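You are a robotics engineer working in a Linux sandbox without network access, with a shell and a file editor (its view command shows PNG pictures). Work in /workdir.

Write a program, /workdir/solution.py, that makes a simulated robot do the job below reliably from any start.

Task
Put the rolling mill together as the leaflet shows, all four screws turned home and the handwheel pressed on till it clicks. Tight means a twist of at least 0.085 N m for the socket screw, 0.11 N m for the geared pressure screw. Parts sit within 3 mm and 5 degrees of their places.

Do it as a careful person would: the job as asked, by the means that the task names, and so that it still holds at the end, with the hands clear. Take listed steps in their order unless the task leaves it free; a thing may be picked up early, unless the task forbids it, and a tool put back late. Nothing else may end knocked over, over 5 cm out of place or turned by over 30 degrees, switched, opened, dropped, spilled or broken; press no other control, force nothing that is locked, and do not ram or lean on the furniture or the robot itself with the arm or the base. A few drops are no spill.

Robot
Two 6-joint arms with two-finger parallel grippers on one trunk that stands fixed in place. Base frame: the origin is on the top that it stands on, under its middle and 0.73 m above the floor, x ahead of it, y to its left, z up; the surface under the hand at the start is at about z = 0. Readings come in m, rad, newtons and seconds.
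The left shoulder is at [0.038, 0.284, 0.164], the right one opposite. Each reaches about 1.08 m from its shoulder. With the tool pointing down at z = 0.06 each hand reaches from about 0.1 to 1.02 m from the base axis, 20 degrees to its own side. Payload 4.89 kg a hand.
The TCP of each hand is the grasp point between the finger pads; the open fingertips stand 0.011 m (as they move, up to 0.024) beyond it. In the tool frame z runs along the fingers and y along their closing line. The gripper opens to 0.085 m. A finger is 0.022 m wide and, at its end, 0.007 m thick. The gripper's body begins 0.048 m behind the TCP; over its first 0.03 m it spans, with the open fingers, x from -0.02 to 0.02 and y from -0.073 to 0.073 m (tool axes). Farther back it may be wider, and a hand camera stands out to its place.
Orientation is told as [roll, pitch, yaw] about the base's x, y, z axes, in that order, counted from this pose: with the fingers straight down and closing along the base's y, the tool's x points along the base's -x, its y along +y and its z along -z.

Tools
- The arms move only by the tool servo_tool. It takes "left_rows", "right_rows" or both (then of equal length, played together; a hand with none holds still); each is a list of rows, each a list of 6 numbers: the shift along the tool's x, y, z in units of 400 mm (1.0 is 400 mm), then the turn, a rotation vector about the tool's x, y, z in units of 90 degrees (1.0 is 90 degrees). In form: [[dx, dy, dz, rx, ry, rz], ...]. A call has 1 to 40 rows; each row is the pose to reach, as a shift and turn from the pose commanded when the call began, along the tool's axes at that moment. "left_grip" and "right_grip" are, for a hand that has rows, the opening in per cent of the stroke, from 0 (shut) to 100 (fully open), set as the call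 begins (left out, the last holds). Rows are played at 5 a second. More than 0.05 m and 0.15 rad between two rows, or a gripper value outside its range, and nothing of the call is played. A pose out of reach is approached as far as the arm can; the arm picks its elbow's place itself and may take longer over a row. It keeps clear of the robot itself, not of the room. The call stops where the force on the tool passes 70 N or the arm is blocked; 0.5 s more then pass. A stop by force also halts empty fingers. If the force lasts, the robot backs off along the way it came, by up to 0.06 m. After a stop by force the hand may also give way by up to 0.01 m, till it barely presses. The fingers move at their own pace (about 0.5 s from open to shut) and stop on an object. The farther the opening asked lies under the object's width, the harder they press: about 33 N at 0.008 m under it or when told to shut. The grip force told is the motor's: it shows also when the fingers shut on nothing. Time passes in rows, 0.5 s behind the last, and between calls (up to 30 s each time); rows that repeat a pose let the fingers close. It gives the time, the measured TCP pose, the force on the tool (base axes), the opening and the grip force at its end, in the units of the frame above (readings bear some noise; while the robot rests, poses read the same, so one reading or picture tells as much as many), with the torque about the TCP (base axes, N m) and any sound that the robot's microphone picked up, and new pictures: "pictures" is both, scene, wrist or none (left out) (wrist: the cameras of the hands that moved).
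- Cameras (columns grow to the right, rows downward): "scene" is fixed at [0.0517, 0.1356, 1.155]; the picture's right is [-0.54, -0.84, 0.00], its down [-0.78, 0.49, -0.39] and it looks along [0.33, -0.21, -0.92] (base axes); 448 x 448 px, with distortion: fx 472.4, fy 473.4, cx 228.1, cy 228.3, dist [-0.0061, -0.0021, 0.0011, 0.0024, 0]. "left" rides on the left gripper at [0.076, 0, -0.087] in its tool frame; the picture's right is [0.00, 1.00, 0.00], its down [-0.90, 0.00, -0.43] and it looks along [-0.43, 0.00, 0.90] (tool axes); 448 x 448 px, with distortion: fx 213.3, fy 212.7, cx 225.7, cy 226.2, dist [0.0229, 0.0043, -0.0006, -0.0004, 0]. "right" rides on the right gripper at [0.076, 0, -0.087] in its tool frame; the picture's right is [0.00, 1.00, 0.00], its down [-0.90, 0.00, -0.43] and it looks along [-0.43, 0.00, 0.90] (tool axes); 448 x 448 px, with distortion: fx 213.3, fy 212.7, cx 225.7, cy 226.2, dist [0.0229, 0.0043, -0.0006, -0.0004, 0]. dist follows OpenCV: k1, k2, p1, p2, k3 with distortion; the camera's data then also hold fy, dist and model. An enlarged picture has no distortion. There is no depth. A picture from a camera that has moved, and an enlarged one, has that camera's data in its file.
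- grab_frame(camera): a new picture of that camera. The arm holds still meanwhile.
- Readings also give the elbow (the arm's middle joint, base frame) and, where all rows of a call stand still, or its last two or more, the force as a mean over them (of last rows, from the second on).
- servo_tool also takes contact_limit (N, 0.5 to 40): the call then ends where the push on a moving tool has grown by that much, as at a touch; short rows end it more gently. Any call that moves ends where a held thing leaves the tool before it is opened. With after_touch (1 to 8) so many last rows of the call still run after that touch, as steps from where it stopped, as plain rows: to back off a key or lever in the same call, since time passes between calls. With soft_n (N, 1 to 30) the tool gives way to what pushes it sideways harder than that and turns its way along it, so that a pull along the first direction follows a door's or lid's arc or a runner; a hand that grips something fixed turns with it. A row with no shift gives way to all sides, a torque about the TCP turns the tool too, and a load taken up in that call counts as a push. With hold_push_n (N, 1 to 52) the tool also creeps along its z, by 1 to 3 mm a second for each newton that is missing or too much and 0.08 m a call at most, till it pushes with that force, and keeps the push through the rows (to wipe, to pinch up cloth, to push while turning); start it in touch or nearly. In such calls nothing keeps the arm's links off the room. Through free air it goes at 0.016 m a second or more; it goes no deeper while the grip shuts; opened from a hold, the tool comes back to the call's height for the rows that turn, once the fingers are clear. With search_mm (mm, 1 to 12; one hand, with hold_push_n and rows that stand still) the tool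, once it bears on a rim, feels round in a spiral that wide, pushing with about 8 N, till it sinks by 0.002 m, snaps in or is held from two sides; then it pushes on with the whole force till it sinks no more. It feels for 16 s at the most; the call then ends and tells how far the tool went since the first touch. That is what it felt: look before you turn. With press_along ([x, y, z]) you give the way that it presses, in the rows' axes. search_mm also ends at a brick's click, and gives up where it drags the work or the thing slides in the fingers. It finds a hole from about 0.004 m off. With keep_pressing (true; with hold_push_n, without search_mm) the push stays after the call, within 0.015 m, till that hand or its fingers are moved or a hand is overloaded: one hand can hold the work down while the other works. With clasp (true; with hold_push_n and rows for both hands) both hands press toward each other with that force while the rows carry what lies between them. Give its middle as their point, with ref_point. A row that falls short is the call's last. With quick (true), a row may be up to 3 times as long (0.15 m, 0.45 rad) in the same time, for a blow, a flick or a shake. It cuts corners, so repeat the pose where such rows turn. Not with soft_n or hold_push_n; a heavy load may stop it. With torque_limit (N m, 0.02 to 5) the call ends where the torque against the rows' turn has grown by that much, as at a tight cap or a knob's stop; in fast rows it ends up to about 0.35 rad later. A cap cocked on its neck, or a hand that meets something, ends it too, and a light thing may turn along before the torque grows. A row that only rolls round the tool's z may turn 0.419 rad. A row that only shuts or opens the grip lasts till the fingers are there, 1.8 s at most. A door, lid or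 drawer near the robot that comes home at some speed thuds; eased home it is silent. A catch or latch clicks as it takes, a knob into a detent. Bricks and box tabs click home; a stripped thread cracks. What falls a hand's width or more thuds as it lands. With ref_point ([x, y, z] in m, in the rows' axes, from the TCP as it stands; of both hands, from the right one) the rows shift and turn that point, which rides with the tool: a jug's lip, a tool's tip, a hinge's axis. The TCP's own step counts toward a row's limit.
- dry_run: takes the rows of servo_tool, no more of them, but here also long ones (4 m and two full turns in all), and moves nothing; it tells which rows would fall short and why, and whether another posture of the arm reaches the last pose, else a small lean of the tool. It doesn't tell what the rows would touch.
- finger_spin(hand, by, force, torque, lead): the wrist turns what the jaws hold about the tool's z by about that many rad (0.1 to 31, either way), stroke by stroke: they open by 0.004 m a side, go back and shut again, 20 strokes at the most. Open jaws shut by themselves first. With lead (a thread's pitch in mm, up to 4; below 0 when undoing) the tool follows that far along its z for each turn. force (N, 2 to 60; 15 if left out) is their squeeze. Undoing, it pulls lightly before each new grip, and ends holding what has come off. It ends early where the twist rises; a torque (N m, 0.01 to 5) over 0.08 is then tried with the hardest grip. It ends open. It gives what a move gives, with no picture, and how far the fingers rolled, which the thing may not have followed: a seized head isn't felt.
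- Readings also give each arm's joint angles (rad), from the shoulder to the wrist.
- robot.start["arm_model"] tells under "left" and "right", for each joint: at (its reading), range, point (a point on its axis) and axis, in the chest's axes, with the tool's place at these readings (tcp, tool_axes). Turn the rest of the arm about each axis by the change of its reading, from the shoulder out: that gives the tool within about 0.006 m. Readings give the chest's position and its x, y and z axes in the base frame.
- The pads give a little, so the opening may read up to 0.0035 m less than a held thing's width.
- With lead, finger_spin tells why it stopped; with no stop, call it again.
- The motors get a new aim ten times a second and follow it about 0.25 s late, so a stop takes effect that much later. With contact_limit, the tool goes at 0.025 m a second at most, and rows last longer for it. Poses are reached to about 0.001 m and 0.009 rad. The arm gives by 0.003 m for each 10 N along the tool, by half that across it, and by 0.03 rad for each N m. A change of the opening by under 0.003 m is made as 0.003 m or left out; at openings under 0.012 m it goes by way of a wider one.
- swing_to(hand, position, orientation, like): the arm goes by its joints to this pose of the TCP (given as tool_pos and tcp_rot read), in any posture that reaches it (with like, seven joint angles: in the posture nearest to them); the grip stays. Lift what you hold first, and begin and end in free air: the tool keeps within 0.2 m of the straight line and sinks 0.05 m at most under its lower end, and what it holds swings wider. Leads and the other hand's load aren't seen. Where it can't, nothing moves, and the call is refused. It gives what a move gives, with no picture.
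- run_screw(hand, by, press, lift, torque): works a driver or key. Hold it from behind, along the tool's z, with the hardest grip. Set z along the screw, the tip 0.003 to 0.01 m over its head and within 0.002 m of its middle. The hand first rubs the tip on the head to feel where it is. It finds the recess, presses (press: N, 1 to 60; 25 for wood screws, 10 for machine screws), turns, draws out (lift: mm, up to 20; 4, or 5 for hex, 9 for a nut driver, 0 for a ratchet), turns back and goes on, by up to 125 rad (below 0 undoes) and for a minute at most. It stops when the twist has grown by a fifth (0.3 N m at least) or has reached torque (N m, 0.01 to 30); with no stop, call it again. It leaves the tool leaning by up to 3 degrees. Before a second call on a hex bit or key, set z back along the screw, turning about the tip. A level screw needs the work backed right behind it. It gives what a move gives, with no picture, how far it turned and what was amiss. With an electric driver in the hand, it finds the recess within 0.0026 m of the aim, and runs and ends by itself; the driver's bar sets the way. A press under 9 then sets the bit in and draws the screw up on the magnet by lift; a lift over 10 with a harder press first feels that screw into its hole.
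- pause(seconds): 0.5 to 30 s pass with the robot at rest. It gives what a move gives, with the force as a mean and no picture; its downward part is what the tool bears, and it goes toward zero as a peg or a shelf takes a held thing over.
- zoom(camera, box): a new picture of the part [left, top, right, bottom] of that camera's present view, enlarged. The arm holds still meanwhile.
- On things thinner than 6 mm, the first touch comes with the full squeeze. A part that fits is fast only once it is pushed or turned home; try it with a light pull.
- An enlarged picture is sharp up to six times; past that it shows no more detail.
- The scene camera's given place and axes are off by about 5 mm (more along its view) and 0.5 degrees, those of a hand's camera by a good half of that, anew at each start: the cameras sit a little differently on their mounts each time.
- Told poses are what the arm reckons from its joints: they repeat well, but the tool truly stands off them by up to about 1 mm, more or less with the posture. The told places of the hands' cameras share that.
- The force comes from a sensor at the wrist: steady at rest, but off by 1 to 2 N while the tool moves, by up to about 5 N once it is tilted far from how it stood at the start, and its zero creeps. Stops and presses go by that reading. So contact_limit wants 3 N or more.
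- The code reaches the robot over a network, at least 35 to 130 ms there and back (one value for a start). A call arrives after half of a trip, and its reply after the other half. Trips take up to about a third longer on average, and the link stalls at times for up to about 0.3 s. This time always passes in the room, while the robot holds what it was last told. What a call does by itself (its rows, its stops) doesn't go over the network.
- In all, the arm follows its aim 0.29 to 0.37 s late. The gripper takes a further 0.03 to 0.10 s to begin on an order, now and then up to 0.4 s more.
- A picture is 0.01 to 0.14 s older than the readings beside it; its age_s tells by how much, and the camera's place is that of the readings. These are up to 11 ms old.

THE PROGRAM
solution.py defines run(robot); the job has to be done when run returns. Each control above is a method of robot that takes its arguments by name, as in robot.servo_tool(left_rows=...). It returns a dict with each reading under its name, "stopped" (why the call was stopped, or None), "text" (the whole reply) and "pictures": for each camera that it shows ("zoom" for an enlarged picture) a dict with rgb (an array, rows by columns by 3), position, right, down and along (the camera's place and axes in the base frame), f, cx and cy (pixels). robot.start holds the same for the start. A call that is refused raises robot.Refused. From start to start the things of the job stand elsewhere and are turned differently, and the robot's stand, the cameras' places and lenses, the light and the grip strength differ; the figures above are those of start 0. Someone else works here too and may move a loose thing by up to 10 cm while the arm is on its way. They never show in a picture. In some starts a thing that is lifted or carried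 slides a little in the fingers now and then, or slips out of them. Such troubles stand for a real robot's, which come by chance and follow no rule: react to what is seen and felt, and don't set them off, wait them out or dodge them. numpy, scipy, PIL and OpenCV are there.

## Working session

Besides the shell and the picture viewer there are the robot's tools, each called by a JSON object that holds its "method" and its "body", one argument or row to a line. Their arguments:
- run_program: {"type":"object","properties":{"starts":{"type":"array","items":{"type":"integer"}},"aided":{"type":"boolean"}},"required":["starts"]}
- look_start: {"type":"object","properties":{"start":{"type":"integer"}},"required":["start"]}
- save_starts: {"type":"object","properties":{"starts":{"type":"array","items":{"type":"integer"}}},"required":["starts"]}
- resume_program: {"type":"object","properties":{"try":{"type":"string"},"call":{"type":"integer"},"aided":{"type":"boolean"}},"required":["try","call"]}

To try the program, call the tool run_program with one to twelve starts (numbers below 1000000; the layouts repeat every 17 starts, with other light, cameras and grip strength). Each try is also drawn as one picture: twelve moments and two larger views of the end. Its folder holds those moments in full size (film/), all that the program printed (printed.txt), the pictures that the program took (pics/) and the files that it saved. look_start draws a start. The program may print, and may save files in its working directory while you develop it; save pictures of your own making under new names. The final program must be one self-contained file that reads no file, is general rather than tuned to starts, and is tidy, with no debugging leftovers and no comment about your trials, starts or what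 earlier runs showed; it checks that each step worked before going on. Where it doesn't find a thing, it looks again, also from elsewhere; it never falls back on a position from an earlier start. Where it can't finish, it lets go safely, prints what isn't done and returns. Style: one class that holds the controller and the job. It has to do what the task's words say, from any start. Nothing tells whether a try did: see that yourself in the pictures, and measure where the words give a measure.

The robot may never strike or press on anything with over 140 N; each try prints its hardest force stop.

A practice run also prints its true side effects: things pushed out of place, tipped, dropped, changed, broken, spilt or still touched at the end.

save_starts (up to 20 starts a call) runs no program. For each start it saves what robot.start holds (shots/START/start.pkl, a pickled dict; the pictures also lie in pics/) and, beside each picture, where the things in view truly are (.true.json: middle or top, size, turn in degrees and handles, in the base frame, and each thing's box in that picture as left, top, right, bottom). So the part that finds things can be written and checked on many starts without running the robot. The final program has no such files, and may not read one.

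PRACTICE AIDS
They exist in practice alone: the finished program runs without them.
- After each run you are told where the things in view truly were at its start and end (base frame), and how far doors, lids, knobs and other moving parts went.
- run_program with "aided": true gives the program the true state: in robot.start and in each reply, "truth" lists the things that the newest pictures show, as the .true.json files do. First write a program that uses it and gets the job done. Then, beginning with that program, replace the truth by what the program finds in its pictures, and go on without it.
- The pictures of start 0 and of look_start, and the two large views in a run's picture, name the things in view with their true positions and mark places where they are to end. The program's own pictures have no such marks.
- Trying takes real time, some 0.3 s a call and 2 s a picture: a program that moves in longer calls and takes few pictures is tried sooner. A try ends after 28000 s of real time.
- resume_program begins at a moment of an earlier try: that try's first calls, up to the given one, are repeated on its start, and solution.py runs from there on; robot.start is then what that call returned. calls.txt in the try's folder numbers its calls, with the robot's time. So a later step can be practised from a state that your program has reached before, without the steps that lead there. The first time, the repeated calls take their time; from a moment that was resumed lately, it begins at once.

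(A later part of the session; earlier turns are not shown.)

```bash
cd /workdir && cat src/50_control* src/60_look* src/62_close*
```

```text
# ---------------------------------------------------------------- the controller and the job

OTHER = dict(zip(HANDS, reversed(HANDS)))
PARKING = {hand: [upright(x, y * side, 0.45) for x, y in ((0.38, 0.6), (0.22, 0.8), (-0.05, 0.78))]
           for hand, side in zip(HANDS, (1, -1))}
PARKED = {hand: [limbs(hand, joints(hand, place)) for place in PARKING[hand]] for hand in HANDS}
OVERVIEWS = ([(0.5, -0.62), (0.28, -0.85), (0.33, -0.38), (0.25, -0.08), (0.5, -0.15), (0.5, 0.2), (0.3, 0.22)],
             [(0.42, 0.35), (0.25, 0.05), (0.55, 0.05), (0.4, -0.25), (0.55, -0.38), (0.3, -0.62), (0.48, -0.85)])
STAND_OFF = 0.1
FAIR, SURE = 0.34, 0.45
DABS = 1.4 * MM * np.array(sorted(itertools.product(range(-2, 3), range(-1, 2)), key=lambda d: np.hypot(d[0], 1.8 * d[1])))[:11]


class RollingMill:
    """Finds the parts of the rolling mill and puts it together. A step that goes wrong raises RuntimeError."""

    def __init__(self, robot):
        self.robot = robot
        self.readings = dict(robot.start)
        self.cameras = {}
        for hand in HANDS:
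            pic = picture(robot.start["pictures"][hand])
            self.cameras[hand] = Record(mount=inv(self.tool(hand)) @ pic.told, f=pic.f, centre=pic.centre,
                                        error=np.eye(4), frame=None, shade=None)
        self.aims = {hand: self.tool(hand) for hand in HANDS}
        self.things = []
        self.frame = self.bare = self.outline = None
        self.table, self.wall = 0.0, np.inf
        self.held, self.clicked = None, False
        self.barred = {hand: [] for hand in HANDS}

    # ------------------------------------------------------------ moving

    def call(self, control, **arguments):
        reply = getattr(self.robot, control)(**arguments)
        self.readings.update(reply)
        self.clicked |= "click" in reply["text"]
        return reply

    def tool(self, hand):
        pose = shift(*self.readings[hand + "_tool_pos"])
        pose[:3, :3] = Rotation.from_euler("xyz", self.readings[hand + "_tcp_rot"]).as_matrix()
        return pose @ DOWN

    def angles(self, hand):
        return np.delete(self.readings[hand + "_joint angles"], 2)

    def width(self, hand):
        return self.readings[hand + "_width"] / MM

    def rows(self, hand, poses):
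        back, rows = inv(self.aims[hand]), [np.zeros(6)]
        for pose in poses:
            row = untwist(back @ pose)
            other_way = row[3:] * (1 - 2 * PI / max(norm(row[3:]), 1e-9))
            row[3:] = min(row[3:], other_way, key=lambda r: norm(r - rows[-1][3:]) + 9 * (norm(row[3:]) < 1e-6) * norm(r))
            rows.append(row)
        return {hand + "_rows": (np.array(rows[1:]) / ROW_UNITS).tolist()}

    def play(self, hand, poses, **options):
        """Goes through the poses; tells whether it got through without a stop."""
        for first in range(0, len(poses), 18):
            batch = poses[first:first + 18]
            stopped = self.call("servo_tool", **self.rows(hand, batch), **options)["stopped"]
            aim, tool = batch[-1], self.tool(hand)
            if stopped:
                aim = min(spaced([self.aims[hand]] + batch, 0.0005, 0.005), key=lambda p: apart(p, tool))
            # The arm reaches its aim only to within its resolution, which is not worth correcting for.
            error = untwist(inv(aim) @ tool)
            self.aims[hand] = aim @ twist(error - 0.75 * error.clip(-RESOLUTION, RESOLUTION))
            self.check_hold(hand)
            if stopped or ("hold_push_n" not in options and (norm(error[:3]) > 0.005 or norm(error[3:]) > 0.02)):
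                return False
        return True

    def check_hold(self, hand):
        if self.held and self.held.hand == hand:
            self.held.part.pose = self.tool(hand) @ self.held.grip
            if self.width(hand) < self.held.width - 5:
                part, self.held = self.held.part, None
                part.state = "lost"
                raise RuntimeError(f"the {part.kind.name} slipped out")

    def fingers(self, hand, width):
        self.call("servo_tool", **{hand + "_rows": [[0.0] * 6], hand + "_grip": float(np.clip(width / 0.85, 0, 100))})

    def glide(self, hand, goal, limit=None, stride=0.02):
        """A straight move, which ends at a push of limit newtons; tells whether it got there."""
        options = {"contact_limit": limit} if limit else {}
        return self.play(hand, spaced([self.aims[hand], goal], stride, 0.12), **options)

    def scenery(self, *left_out):
        left_out += (self.held.part,) if self.held else ()
        return gather([(TRUNK, np.eye(4))] + [(t.kind.bulk, t.pose) for t in self.things
                                              if t.state != "lost" and not any(t is o for o in left_out)])

    def clearance(self, world, hand, tool, width, load=(), enough=0.03, other_arm=None):
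        """How far the arm, the gripper and its load keep from the things around; below zero if out of reach."""
        q = joints(hand, tool, 0.04)
        if q is None:
            return -1.0
        balls = limbs(hand, q)
        spine = balls.spine
        arm = min(distances(world, spine).min(), spine[:, 2].min(), self.wall - spine[:, 0].max()) - ARM_RADIUS
        arm = min(arm, max(between(balls, other) for other in other_arm or PARKED[OTHER[hand]]) - 0.025)
        hand_alone = apply(tool, gripper(round(width)).points)
        if hand_alone[:, 2].min() < self.table - MM:
            return -1.0
        arm = min(arm, 3 * own_room(hand, balls, hand_alone[::3]), 3 * (distances(TRUNK, balls.centres[4:15], slice(3)).min() - 0.035))
        moving = gather([(gripper(round(width)), tool)] + [(bulk, tool @ grip) for bulk, grip in load])
        return min(arm, self.wall - moving.points[:, 0].max(), gap(moving, world, enough))

    def shortfall(self, hand, path):
        """Why the arm itself could not follow the path, or None."""
        poses = spaced([self.aims[hand]] + path, 0.1, 0.35)
        return self.robot.dry_run(**self.rows(hand, poses[:40])).get(f"{hand} hand would fall short")

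    def route(self, hand, goal, then=()):
        """Legs of a way to the goal over everything on the table, or None."""
        start, world, width = self.aims[hand], self.scenery(), self.width(hand)
        load = [(self.held.part.kind.bulk, self.held.grip)] if self.held and self.held.hand == hand else []
        outline = gather([(gripper(round(width)), np.eye(4))] + load).points
        other_arm = limbs(OTHER[hand], self.angles(OTHER[hand]))

        def room(pose):
            return self.clearance(world, hand, pose, width, load, other_arm=[other_arm])

        def clear(leg, most):
            need = max(min(most, room(leg[0]), room(leg[-1])) - 2 * MM, min(room(start), 0.0) - MM)
            return all(room(pose) > need for pose in spaced(leg, 0.02, 0.2))

        def exits(pose, height):
            """Clear ways up to the height: straight, slanting away from the shoulder, or back along the fingers first."""
            outward = (pose[:3, 3] - apply(MIRROR[hand], SHOULDER)) * [1, 1, 0]
            for back, out in ((0, 0), (0, 0.1), (0.06, 0), (0, 0.18), (0, -0.1))[:5 if height else 1]:
                first = pose @ shift(z=-back)
                top = shift(*out * outward / norm(outward) + Z * max(0.0, height - apply(first, outline)[:, 2].min())) @ first
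                if room(top) > (0.012 if 0 < height < 0.29 else -0.005) and clear([pose, first, top], 0.006):
                    yield [[pose, first], [first, top]]

        hub = upright(0.45, 0.3 * MIRROR[hand][1, 1], 0.42)
        heights = ([0.0] * int(apart(start, goal) < 0.15) + [0.14, 0.21]) * bool(self.things) + [0.29]
        for choice, via, height in itertools.product(range(3), ([], [hub]), heights if room(goal) > 0 else []):
            up, down = (list(itertools.islice(exits(pose, height), choice + 1)) for pose in (start, goal))
            if not up or not down or max(len(up), len(down)) <= choice:
                continue
            stops = [up[-1][-1][-1], *via, down[-1][-1][-1]]
            across = [sweep(hand, a, b) for a, b in zip(stops, stops[1:])]
            if all(across) and all(clear(leg, 0.02) for leg in across):
                legs = up[-1] + across + [leg[::-1] for leg in down[-1][::-1]]
                legs = [leg for leg in legs if apart(leg[0], leg[-1]) > 1e-5] or [[start, goal]]
                trouble = self.shortfall(hand, [pose for leg in legs for pose in leg] + list(then))
                if not trouble:
                    return legs
                if "no clear posture" in trouble:
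                    break
        return None

    def travel(self, hand, goal, then=()):
        """Takes the hand to the goal through free air, if there is a way, and the poses in then can follow."""
        if not any(goal is place for place in PARKING[hand]):
            self.make_way(hand, [goal, *then])
        for _ in range(3):
            legs = self.route(hand, goal, then)
            if legs is None:
                return False
            if self.play(hand, [p for leg in legs for p in spaced(leg, 0.044, 0.13) + [leg[-1]]][:-1]):
                return True
            if self.readings["stopped"]:
                raise RuntimeError(f"the {hand} arm was stopped on its way")
        return apart(self.tool(hand), goal) < 0.015

    def make_way(self, hand, poses):
        """Parks the other arm where it leaves this one room for the poses."""
        other = OTHER[hand]
        needed = [limbs(hand, q) for q in [self.angles(hand)] + [joints(hand, pose) for pose in poses] if q is not None]
        merits = [min([between(balls, parked) for balls in needed] + [0.06]) - 0.01 * apart(self.tool(other), place)
                  for place, parked in zip(PARKING[other], PARKED[other])]
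        place = PARKING[other][np.argmax(merits)]
        if apart(self.tool(other), place) > 0.03 and not self.travel(other, place):
            self.travel(hand, PARKING[hand][0])
            self.travel(other, place)
    # ------------------------------------------------------------ looking

    def enlarge(self, hand, column, row, half):
        camera = self.cameras[hand]
        half = int(np.clip(half, 37, 224))
        column, row = (int(np.clip(v, half, 448 - half)) for v in (column, row))
        reply = self.robot.zoom(camera=hand, box=[column - half, row - half, column + half, row + half])
        pic = picture(reply["pictures"]["zoom"])
        pic.hand, pic.pose = hand, pic.told @ camera.error
        pic.own = [(jaws(self.width(hand), 2.0), self.tool(hand))]
        return pic

    def snap(self, hand, centre, radius):
        """An enlarged picture of what lies within radius of a point."""
        camera = self.cameras[hand]
        x, y, z = apply(inv(self.tool(hand) @ camera.mount), centre)
        return self.enlarge(hand, *camera.centre + camera.f * np.array([x, y]) / z, camera.f * radius / z)

    def portrait(self, hand, thing, spare=0.012):
        return self.snap(hand, middle(thing), thing.kind.radius + spare)

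    def cover(self, thing, pics):
        """Notes in each picture what may stand in front of the thing."""
        for pic in pics:
            eye, ray = pic.pose[:3, 3], middle(thing) - pic.pose[:3, 3]
            pic.covers = list(pic.own)
            for other in self.things:
                nearest = eye + ray * np.clip((middle(other) - eye) @ ray / (ray @ ray), 0, 1)
                if other is not thing and other.state != "lost" \
                        and norm(middle(other) - nearest) < other.kind.radius + thing.kind.radius:
                    pic.covers.append((other.kind.solids, other.pose))

    def match(self, thing, pics, sigma, reaches=(12, 6, 3), axes=np.eye(3), starts=(np.eye(4),)):
        """The thing's pose that fits the pictures best, and how well it does."""
        self.cover(thing, pics)
        poses = [fit(thing.kind.shape, thing.pose @ start, pics, sigma, reaches, axes) for start in starts]
        scores = [agreement(thing.kind.shape, pose, pics) for pose in poses]
        return poses[int(np.argmax(scores))], max(scores)

    def set_frame(self, pose):
        self.frame.pose, self.table = pose, pose[2, 3]
        for thing in self.things:
            if thing.state == "mounted":
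                thing.pose = pose @ thing.seat

    def calibrate(self, hand):
        """Finds how the hand's camera sits on its mount from views all round the frame."""
        camera, shape, pics = self.cameras[hand], self.frame.kind.shape, []
        views = [viewpoint(middle(self.frame), 0.28, yaw, tilt)
                 for yaw, tilt in ((-1.6, 0.6), (0.0, 0.1), (0.0, 0.6), (1.6, 0.6), (2.6, 0.2), (-2.6, 0.5))]
        for view in sorted((v for v in views if joints(hand, v) is not None), key=lambda v: joints(hand, v)[5]):
            if self.travel(hand, view):
                pics.append(self.portrait(hand, self.frame, 0.0))
        start, x, before = self.frame.pose, np.zeros(12), self.table
        sigma = np.array([0.005, 0.005, 0.002, 0.003, 0.003, 0.03] + [0.003] * 3 + [0.006] * 3)
        for reach in (20, 12, 6, 3, 3) * bool(pics):
            self.cover(self.frame, pics)
            marks = list(filter(None, (edge_marks(shape, self.frame.pose, pic, reach) for pic in pics)))
            x = solve(marks, lambda v: [project(m.pic, apply(start @ twist(v[:6]), shape.points[m.seen]),
                                                m.pic.told @ twist(v[6:])) for m in marks],
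                      sigma, np.geomspace(reach / 1.7, max(reach / 4, 0.9), 6), x)
            self.set_frame(start @ twist(x[:6]))
            for pic in pics:
                pic.pose = pic.told @ twist(x[6:])
        camera.error, camera.frame = twist(x[6:]), self.frame.pose
        for thing in self.things:
            if thing.source and thing.source.hand == hand and thing is not self.frame:
                pic, point = thing.source, middle(thing)
                truly = Record(f=pic.f, centre=pic.centre, pose=pic.camera @ camera.error @ inv(pic.camera) @ pic.pose)
                seen_at = on_plane(truly, project(pic, point), point[2] + self.table - before)
                thing.pose, thing.source = shift(*seen_at - point) @ thing.pose, None
        return pics

    def aim(self, hand):
        """Measures how the held part sits in the fingers and where the frame stands, both from here."""
        part, tool = self.held.part, self.tool(hand)
        pic = self.portrait(hand, part, 0.006)
        part.pose, score = self.match(part, [pic], [0.003, 0.001, 0.002, 0.005, 0.06, 0.005], (24, 12, 6, 3),
                                      tool[:3, :3])
        self.held.grip = inv(tool) @ part.pose
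        self.set_frame(self.cameras[hand].frame)
        pic = self.snap(hand, apply(self.frame.pose, [0, 0, 0.1]), 0.085)
        self.set_frame(self.match(self.frame, [pic], [0.002, 0.002, 0.001, 0, 0, 0.003], (8, 4, 3))[0])
        return score

    # ------------------------------------------------------------ looking closely at a loose part

    def in_sight(self, part, tool):
        """The share of the part that a hand's camera would see from this pose of the tool."""
        eye = Record(pose=shift(*apply(tool, CAMERA)), own=[])
        self.cover(part, [eye])
        points = apply(part.pose, part.kind.bulk.points[::len(part.kind.bulk.points) // 40 + 1]) + 0.002 * Z
        covered = [hidden(solids, apply(inv(pose), points), apply(inv(pose), eye.pose[:3, 3])) for solids, pose in eye.covers]
        return 1 - np.any(covered, axis=0).mean()

    def side_view(self, hand, part, others):
        """A close picture of the part from another side than from the other poses of the tool."""
        def direction(tool):
            ray = apply(tool, CAMERA) - middle(part)
            return ray / norm(ray)

        near, options = joints(hand, others[-1] if others else self.tool(hand)), []
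        for distance, yaw, tilt in itertools.product((0.2, 0.27, 0.35), np.arange(12) * PI / 6, (0.0, 0.3, 0.6, 0.85)):
            view = viewpoint(middle(part), distance + part.kind.radius / 2, yaw, tilt)
            q = joints(hand, view, 0.1)
            if q is not None:
                parallax = min([norm(direction(view) - direction(other)) for other in others] + [0.45])
                options.append((0.3 * norm(q - near) + 8 * (distance - parallax) + 5 * (1 - self.in_sight(part, view)), view))
        world = self.scenery()
        for _, view in sorted(options, key=lambda o: o[0]):
            if self.clearance(world, hand, view, self.width(hand)) > 0.015 and self.travel(hand, view):
                return self.portrait(hand, part, 0.015)
        raise RuntimeError(f"no close view of the {part.kind.name}")

    def laid_on(self, part, pose, pics):
        """The part fitted to close pictures near this pose and laid in a rest if it nearly is, with how well that fits."""
        part.pose = pose
        part.pose, score = self.match(part, pics, [0.005, 0.005, 0.003, 0.1, 0.1, 0.15], (24, 12, 6, 3), starts=phases(part.kind))
        flat = settled(part.kind, part.pose, self.support(middle(part)))
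        if flat is not None:
            part.pose = flat
            part.pose, score = self.match(part, pics, [0.002, 0.002, 0.001, 0, 0, 0.03], (6, 3))
        got, total = borne_out(part.kind.shape, part.pose, pics)
        taken = any(norm(middle(twin) - middle(part)) < 0.5 * part.kind.radius
                    for twin in self.named(part.kind.name, "loose", "mounted") if twin is not part)
        sunk = distances(gather([(self.frame.kind.bulk, self.frame.pose)]), middle(part)[None]).min() < -3 * MM \
            or apply(part.pose, part.kind.bulk.points)[:, 2].min() < self.table - 3 * MM
        possible = not (taken or sunk)
        return Record(pose=part.pose, score=score * possible, merit=got * possible * (1 if flat is None else 1.05) - 0.25 * total)

    def try_guesses(self, part, pics, guesses, count):
        """Fits from the likeliest of the guessed poses, the best first."""
        fits = [self.laid_on(part, sharpened(part.kind, pics, pose)[1], pics) for _, pose in best_apart(part.kind, guesses, count, 0.03)]
        return sorted(fits, key=lambda f: -f.merit)

    def note_clues(self, hand, part, pics, centre):
        self.cover(part, pics)
        near = [t for t in self.things if t is not part and t.state != "lost" and t.kind.tones
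                and norm(middle(t) - centre) < t.kind.radius + part.kind.radius + 0.1]
        for pic in pics:
            clues(part.kind, pic, centre, self.cameras[hand].shade, near)

    def examine(self, hand, part, pics):
        """Fits a loose part to close pictures in every way that it may lie; tells whether they show it there."""
        part_kind, supposed, centre = part.kind, part.pose, middle(part)
        self.note_clues(hand, part, pics, centre)
        guesses = likely_poses(part_kind, pics, [(spin @ supposed)[:3, :3] for spin in spins("z", 2)],
                               lattice(part_kind, centre, [0.016, 0.016, 0.002]))
        for rest in part_kind.rests:
            place = [*centre[:2], self.support(centre) + apply(rest, part_kind.centre)[2]]
            guesses += likely_poses(part_kind, pics, resting_turns(part_kind, rest), lattice(part_kind, place, [0.016, 0.016, 0]))
        fits = [self.laid_on(part, supposed, pics), *self.try_guesses(part, pics, guesses, 4)]
        if max(f.score for f in fits) < SURE:
            places = lattice(part_kind, centre, [0.016, 0.016, 0.012])
            fits += self.try_guesses(part, pics, likely_poses(part_kind, pics, any_turns(part_kind), places), 5)
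        best = max(fits, key=lambda f: f.merit)
        for pose in (best.pose @ flip for flip in part_kind.flips):
            if all(difference(part_kind, pose, f.pose) > 0.002 for f in fits):
                fits.append(self.laid_on(part, pose, pics))
        best = max(fits, key=lambda f: f.merit)
        part.pose = best.pose if best.score > FAIR else supposed
        if best.score <= FAIR:
            return False
        if self.in_sight(part, pics[-1].own[0][1]) > 0.8:
            part.pose = self.match(part, pics[-1:], [0.002, 0.002, 0, 0, 0, 0.03], (6, 3))[0]
        part.source = None
        return True

    def use(self, hand):
        """Goes by this hand's camera from now on."""
        if self.cameras[hand].frame is None:
            self.calibrate(hand)
        self.set_frame(self.cameras[hand].frame)

    def inspect(self, part):
        """Looks at where a part may be from two sides; tells whether it is there."""
        hand, pics = self.hand_for(middle(part)), []
        self.use(hand)
        for _ in range(2):
            pics.append(self.side_view(hand, part, [pic.own[0][1] for pic in pics]))
        return self.examine(hand, part, pics)

    def hand_for(self, point):
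        """The hand that is best placed to look at a point."""
        return min(HANDS, key=lambda hand: -point[1] * MIRROR[hand][1, 1] + 0.3 * (self.cameras[hand].frame is None))
```

```bash
cd /workdir && cat src/70_handle* src/75_drive*
```

```text
    # ------------------------------------------------------------ choosing a grasp

    def pickings(self, world, hand, part_kind, pose, grasp):
        """The best way to take a part at this pose with this grasp, or None."""
        now, pose, options = joints(hand, self.tool(hand)), levelled(part_kind, pose), []
        for symmetry in part_kind.symmetries:
            tool = pose @ symmetry @ grasp.pose
            q = joints(hand, tool, 0.1) if tool[2, 2] < -0.3 else None
            if q is not None and joints(hand, tool @ shift(z=-STAND_OFF), 0.1) is not None:
                cost = grasp.cost + 3 * (1 + tool[2, 2]) + 0.1 * np.abs(q - now).max() + 4 * max(0.0, q[2] - 2.45)
                options.append((cost, tool))
        best = None
        for cost, tool in sorted(options, key=lambda o: o[0]):
            if best and best.cost <= cost:
                break
            if apply(tool, gripper(grasp.width).points)[:, 2].min() < self.table + 0.9 * MM \
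                    or any(apart(tool, bad) < 0.02 for bad in self.barred[hand]):
                continue
            path = [tool @ shift(z=-d) for d in (0.0, 0.015, 0.04, 0.07, STAND_OFF)] + [shift(z=0.04) @ tool]
            for spare in (20, 12, 7):
                opening = min(grasp.width + spare, 85)
                room = self.clearance(world, hand, tool, opening, enough=0.008)
                if room > 0.8 * MM:
                    room = min([room, self.clearance(world, hand, tool, grasp.width, enough=0.008)]
                               + [self.clearance(world, hand, p, opening, enough=0.008) for p in path[1:]])
                total = cost + 0.03 * (20 - spare) + 3 * (1 - room / 0.008) ** 2
                if room > 0.8 * MM and (not best or total < best.cost):
                    best = Record(cost=total, hand=hand, grasp=grasp, tool=tool, opening=opening, put=None)
                if room > 0.006:
                    break
        return best

    def placings(self, world, hand, part_kind, seat, grasp):
        """The best way to bring a part held with this grasp to its seat, or None."""
        best, way = None, self.way_in(part_kind)
        for symmetry in part_kind.symmetries:
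            tool = self.frame.pose @ seat @ symmetry @ grasp.pose
            q = joints(hand, tool, 0.15)
            if tool[2, 2] > -0.2 or q is None:
                continue
            cost = 2 * (1 + tool[2, 2]) - tool[2, 0] + 0.05 * abs(q[5]) + 0.3 * abs(q[4] - PI / 2) \
                + 0.3 * max(0.0, q[3] - 2.5) + 4 * max(0.0, q[2] - 2.45)
            if best and best.cost <= cost:
                continue
            short, opening = self.lowest(world, hand, tool, way, grasp.width, part_kind), grasp.width + 7
            if short is None:
                continue
            path = [shift(*way * d * MM) @ tool for d in np.linspace(short, part_kind.free + 15, 5)]
            path += [path[-1] @ shift(z=-0.05)] + [path[0] @ shift(z=-d) for d in (0.03, 0.07) if part_kind.name == "wheel"]
            room = min(self.clearance(world, hand, p, opening, enough=0.008) for p in path[1:])
            cost += 0.05 * short + (1 - room / 0.008) ** 2
            if room > 1.2 * MM and (not best or cost < best.cost):
                best = Record(cost=cost, tool=tool, short=short)
        return best

    def lowest(self, world, hand, tool, way, width, part_kind):
        """How many mm short of the seat the hand has to stop to keep clear of the mill, or None."""
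        first = part_kind.proud if part_kind.thread else 0.0
        for short in np.arange(first, max(first, part_kind.drop) + 0.1, 1.0):
            pose = shift(*way * short * MM) @ tool
            if all(self.clearance(world, hand, pose, w, enough=0.003) > 1.5 * MM for w in (width, width + 7)):
                return short
        return None

    def way_in(self, part_kind):
        """The direction from a part's seat back to where it comes from."""
        return self.frame.pose[:3, :3] @ (-Y if part_kind.name == "wheel" else Z)

    def plan(self, part, seat, hands=HANDS, pose=None):
        """The best hand and grasp that take the part straight to its seat, or None."""
        world, best = self.scenery(part), None
        for hand, grasp in itertools.product(hands, [g for g in part.kind.grasps if g.mounts]):
            pick = self.pickings(world, hand, part.kind, part.pose if pose is None else pose, grasp)
            if pick and (not best or pick.cost < best.cost):
                pick.place = self.placings(world, hand, part.kind, seat, grasp)
                if pick.place:
                    pick.cost += pick.place.cost + 1.5 * (self.cameras[hand].frame is None)
                    best = pick if not best or pick.cost < best.cost else best
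        return best

    def detour(self, part, seat, hands=HANDS, pose=None, below=9):
        """The best hand and grasp that set the part down on a free place from where it can be brought on, or None."""
        world, part_kind, spots = self.scenery(part), part.kind, self.free_spots(part)
        for station in (station for station in stations(part_kind.name) if station.level < below):
            picks, options = [], []
            for (cost, grasp), hand in itertools.product(station.grasps, hands):
                if len(picks) < 8 and (pick := self.pickings(world, hand, part_kind, part.pose if pose is None else pose, grasp)):
                    pick.cost += cost - grasp.cost + 1.5 * (self.cameras[hand].frame is None)
                    picks.append(pick)
            picks.sort(key=lambda pick: pick.cost)
            for (rank, spot), yaw in itertools.product(enumerate(spots), np.arange(8) * PI / 4):
                there = turn("z", yaw) @ station.rest
                there = shift(*spot - apply(there, part_kind.centre) * [1, 1, 0]) @ there
                for pick in picks:
                    if put := self.pickings(world, pick.hand, part_kind, there, pick.grasp):
                        options.append((pick.cost + put.cost + 0.3 * rank, there, pick, put))
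                        break
            for _, there, pick, pick.put in sorted(options, key=lambda o: o[0])[:16 if pose is None else 4]:
                if self.detour(part, seat, HANDS, there, station.level) if station.level else self.plan(part, seat, pose=there):
                    return pick
        return None

    def choose(self, part, seat, hand=None):
        """How to take the part: straight to its seat if that can be done, and by preference with this hand."""
        hands = [[hand], [OTHER[hand]]] if hand else [HANDS]
        ways = (way(part, seat, some) for way in (self.plan, self.detour) for some in hands)
        return next(filter(None, ways), None)

    def free_spots(self, part, count=3):
        """Places on the bare table near the frame with room all round, the best first."""
        grid = np.array([(x, y, self.frame.pose[2, 3]) for x in np.arange(0.2, 0.62, 0.02)
                         for y in self.frame.pose[1, 3] + np.arange(-0.36, 0.37, 0.02)])
        world = self.scenery(part)
        room = np.min([distances(world, grid + h * Z).min(0) - spread for h, spread in ((0, 0), (0.12, 0.03))]
                      + [[cv2.pointPolygonTest(np.float32(self.outline), spot[:2], True) for spot in grid]], axis=0)
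        merit = np.minimum(room - part.kind.radius, 0.06) - 0.05 * norm(grid - self.frame.pose[:3, 3], axis=1)
        spots = []
        for spot in grid[np.argsort(-merit)][:150]:
            if all(norm(spot - s) > 0.07 for s in spots):
                spots.append(spot)
        return spots[:count]

    # ------------------------------------------------------------ taking and putting

    def take(self, part, seat):
        """Looks at the part from close by and grips it for its way to the seat; returns how, or None."""
        pics, chosen = [], self.choose(part, seat)
        for _ in range(10):
            hand = chosen.hand if chosen else pics[0].hand if pics else self.hand_for(middle(part))
            self.use(hand)
            pics = [pic for pic in pics if pic.hand == hand]
            over = [chosen.tool @ shift(z=-STAND_OFF)] if chosen else []
            if len(pics) > 1 and (not chosen or apart(self.tool(hand), over[0]) < 0.04):
                break
            if chosen and abs(self.width(hand) - chosen.opening) > 3:
                self.fingers(hand, chosen.opening)
            over = [pose for pose in over if self.in_sight(part, pose) > 0.8]
            while len(pics) + len(over) < 2:
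                pics.append(self.side_view(hand, part, [pic.own[0][1] for pic in pics] + over))
            if chosen:
                if not self.travel(hand, chosen.tool @ shift(z=-STAND_OFF), [chosen.tool, shift(z=0.04) @ chosen.tool]):
                    self.barred[hand].append(chosen.tool)
                    chosen = self.choose(part, seat, hand)
                    continue
                pics.append(self.portrait(hand, part, 0.015))
            if not self.examine(hand, part, pics):
                part.state = "lost"
                raise RuntimeError(f"the {part.kind.name} is not where it was")
            chosen = self.choose(part, seat, hand)
        else:
            chosen = None
        if chosen:
            self.grip(part, chosen)
        return chosen

    def grip(self, part, chosen):
        hand, tool, width = chosen.hand, chosen.tool, chosen.grasp.width
        if abs(self.width(hand) - chosen.opening) > 3:
            self.fingers(hand, chosen.opening)
        self.glide(hand, tool @ shift(z=-0.06))
        arrived = self.glide(hand, tool @ shift(z=-0.004), 6)
        if arrived:
            self.glide(hand, tool, 6, 0.002)
            self.fingers(hand, 0)
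        if not arrived or not -4.5 < self.width(hand) - width < 3:
            self.fingers(hand, chosen.opening)
            self.glide(hand, self.tool(hand) @ shift(z=-STAND_OFF))
            self.barred[hand].append(tool)
            raise RuntimeError(f"the fingers missed the {part.kind.name}")
        slip = untwist(inv(self.tool(hand)) @ tool) * [1, 0, 1, 0, 1, 0]
        self.held = Record(hand=hand, part=part, grasp=chosen.grasp, width=self.width(hand), nominal=inv(tool) @ part.pose,
                           grip=twist(slip) @ inv(tool) @ part.pose, taken=chosen)
        self.glide(hand, shift(z=0.04) @ tool, stride=0.01)

    def let_go(self, width):
        hand, self.held = self.held.hand, None
        self.fingers(hand, width)

    def put_down(self, put):
        """Sets the held part down, with the tool where it would be to take it from there."""
        hand, part = self.held.hand, self.held.part
        tool = put.tool @ self.held.nominal @ inv(self.held.grip)
        if not self.travel(hand, shift(z=0.04) @ tool, [tool]):
            raise RuntimeError(f"no way to put the {part.kind.name} down")
        if self.glide(hand, shift(z=0.003) @ tool, 5):
            self.glide(hand, shift(z=-0.002) @ tool, 3, 0.001)
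        part.pose = put.tool @ self.held.nominal
        self.let_go(put.opening)
        self.glide(hand, self.aims[hand] @ shift(z=-0.06), stride=0.01)

    def dab(self, hand, above, inside):
        """Dabs the held part at its opening, a little further aside each time; the shift at which it went in, or None."""
        way = (above - inside)[:3, 3] / norm((above - inside)[:3, 3])
        forward = cross(above[:3, 1], way)
        forward = forward / norm(forward) if norm(forward) > 0.3 else above[:3, 0]
        for along, across in DABS:
            aside = shift(*forward * along + cross(way, forward) * across)
            self.glide(hand, aside @ above, 6)
            if self.glide(hand, aside @ inside, 4, 0.001):
                return aside
            self.glide(hand, aside @ above)
        return None

    def insert(self, part, seat, chosen):
        """Brings the held part to its seat, or as near to it as the fingers can."""
        hand, part_kind = chosen.hand, part.kind
        way = self.way_in(part_kind)
        place = self.placings(self.scenery(), hand, part_kind, seat, chosen.grasp)
        if place is None:
            raise RuntimeError(f"no room at the seat of the {part_kind.name}")
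        part.seat = inv(self.frame.pose) @ place.tool @ self.held.nominal

        def tool_at(distance):
            return shift(*way * distance * MM) @ self.frame.pose @ part.seat @ inv(self.held.grip)

        def left():
            return (self.tool(hand) - tool_at(place.short))[:3, 3] @ way / MM

        if not self.travel(hand, tool_at(part_kind.free + 15), [tool_at(place.short)]):
            raise RuntimeError(f"no way to the seat of the {part_kind.name}")
        for _ in range(3):
            self.aim(hand)
            self.glide(hand, tool_at(part_kind.free + 8))
            aside = self.dab(hand, tool_at(part_kind.entry + 2.5), tool_at(part_kind.entry - 5))
            if aside is not None and self.glide(hand, aside @ tool_at(place.short + min(3, left())), 8):
                touches = place.short == 0 or part_kind.drop == 0
                self.glide(hand, shift(*-way * (left() + 2.5 * touches) * MM) @ self.aims[hand], 5, 0.001)
            if left() < 2.5:
                return
            self.glide(hand, shift(*way * (part_kind.free + 15 - place.short - left()) * MM) @ self.aims[hand], 20)
        raise RuntimeError(f"the {part_kind.name} does not go in")
    # ------------------------------------------------------------ turning screws

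    def stroke_range(self, hand, tool, width, screw):
        """The pose that begins the longest clear turn of the hand about the tool's z, and how long that is."""
        world, step, best = self.scenery(screw), 0.2, (0.0, None)
        poses = [tool @ turn("z", k * step) for k in range(64)]
        wrists = [joints(hand, pose, 0.25) for pose in poses]
        clear = [q is not None and self.clearance(world, hand, pose, width, enough=0.002) > 0.8 * MM
                 for pose, q in zip(poses[:32], wrists)]
        for first in range(32):
            last = first
            while clear[first] and last - first < 25 and clear[(last + 1) % 32] and wrists[last + 1] is not None \
                    and abs(wrists[last + 1][5] - wrists[last][5]) < 2 * step:
                last += 1
            best = max(best, ((last - first) * step, poses[first]), key=lambda b: b[0])
        return best[1], best[0]

    def roll(self, hand, angle, step, start=None, **options):
        """Turns the hand about the tool's z; tells whether it got through without a stop."""
        count, start = int(abs(angle) / step) + 1, self.aims[hand] if start is None else start
        return self.play(hand, [start @ turn("z", angle * k / count) for k in range(count + 1)], **options)

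    def height_over_seat(self, hand, part):
        """How many mm short of its seat a picture shows the part, and how well it shows it at all."""
        self.use(hand)
        pic = self.snap(hand, middle(part), max(0.05, part.kind.radius + 0.01))
        self.set_frame(self.match(self.frame, [pic], [0.001, 0.001, 0.001, 0, 0, 0], (6, 3))[0])
        way, pic = self.way_in(part.kind), self.portrait(hand, part, 0.008)
        along = inv(part.pose)[:3, :3] @ way
        starts = [shift(*along * d * MM) @ spin for d in (0, 4, 9) for spin in phases(part.kind)]
        sigma = 0.0004 + 0.003 * np.abs(way)
        pose, score = self.match(part, [pic], [*sigma, 0.01, 0.01, 0.03], (12, 6, 3), starts=starts)
        return (apply(pose, part.kind.centre) - middle(part)) @ way / MM, score

    def stands_within(self, part, most):
        """Whether the part is seen at most so many mm short of its seat; in doubt it is looked at from more sides."""
        tools = []
        for _ in range(3):
            if tools:
                self.side_view(part.hand, part, tools)
            height, score = self.height_over_seat(part.hand, part)
            if height < most and score > FAIR:
                return True
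            tools.append(self.tool(part.hand))
        return False

    def drive(self, part):
        """Turns a screw that stands in its hole home with the fingers, stroke by stroke; tells whether it got tight."""
        thread = part.kind.thread
        opening = thread.width + 6

        def over(height):
            point = apply(self.frame.pose @ part.seat, [0, 0, (thread.tips + fingertip(thread.width) + height) * MM])
            return upright(*point)

        ranges = {hand: self.stroke_range(hand, over(0), opening, part) for hand in HANDS}
        hand = part.hand = max(HANDS, key=lambda h: ranges[h][1] + 1.5 * (h == part.hand))
        begin, span = ranges[hand]
        if span < 1:
            raise RuntimeError(f"no room to turn the {part.kind.name}")
        turned = inv(over(0)) @ begin
        self.use(hand)
        self.fingers(hand, opening)
        if not self.travel(hand, over(35) @ turned, [begin]):
            raise RuntimeError(f"no way to the {part.kind.name}")
        to_go = 2 * PI * np.clip(self.height_over_seat(hand, part)[0], 0, part.kind.proud + 2) / thread.pitch
        if not self.glide(hand, over(0) @ turned, 5):
            self.glide(hand, over(35) @ turned)
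            raise RuntimeError(f"the fingers don't get round the {part.kind.name}")
        angle, binds, tight = 0.0, False, False
        while not tight and to_go > -25:
            self.roll(hand, -angle, 0.4, over(0 if binds else 1.2) @ turned @ turn("z", angle))
            slack = self.readings[hand + "_torque"][2]
            self.fingers(hand, 0)
            if abs(self.width(hand) - thread.width) > 3:
                to_go = -np.inf
            elif binds:
                tight, binds = self.tighten(hand, thread, slack, span), False
            else:
                binds = not self.roll(hand, span, 0.4 if to_go > span + 4 else 0.2, over(0) @ turned, torque_limit=0.1) \
                    or self.readings[hand + "_torque"][2] > slack + 0.06
            angle = (heading(begin) - heading(self.aims[hand]) + 0.5) % (2 * PI) - 0.5
            to_go -= max(angle, 1.0)
            self.fingers(hand, opening)
        self.glide(hand, shift(z=0.045) @ self.aims[hand])
        return tight

    def tighten(self, hand, thread, slack, span):
        """Turns a screw that has begun to bind on in small steps; tells whether it came to hold against the twist it needs."""
        def holds():
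            return self.readings[hand + "_torque"][2] - slack > thread.twist

        for _ in range(min(int((span - thread.beyond) / 0.1), 10)):
            self.roll(hand, 0.1, 0.05)
            if holds():
                self.roll(hand, thread.beyond, 0.05)
                if holds():
                    return True
        return False

    def press_wheel(self, wheel):
        """Pushes the handwheel's hub along its shaft with the fingertips, one on either side of the shaft."""
        world, way = self.scenery(wheel), self.way_in(wheel.kind)
        for hand, lean, roll in itertools.product((wheel.hand, *HANDS), (0.8, 0.6, 0.45), (PI / 2, -PI / 2)):
            tool = self.frame.pose @ turn("x", lean) @ turn("z", roll) @ DOWN
            upper_edge = tool[:3, :3] @ [11 * np.sign(tool[2, 0]), 0, fingertip(14)]
            tool[:3, 3] = wheel.pose[:3, 3] + (6 * way - upper_edge) * MM
            start = shift(*way * 0.03) @ tool
            if min(self.clearance(world, hand, shift(*way * d) @ tool, 14) for d in (0.007, 0.03)) > 3 * MM:
                self.use(hand)
                self.fingers(hand, 14)
                if self.travel(hand, start, [tool]):
                    self.glide(hand, shift(*-way * 0.003) @ tool, 4)
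                    self.glide(hand, shift(*-way * 0.018) @ tool, 38, 0.001)
                    self.glide(hand, start)
                    wheel.hand = hand
                    return
        raise RuntimeError("no way to press the wheel")
```

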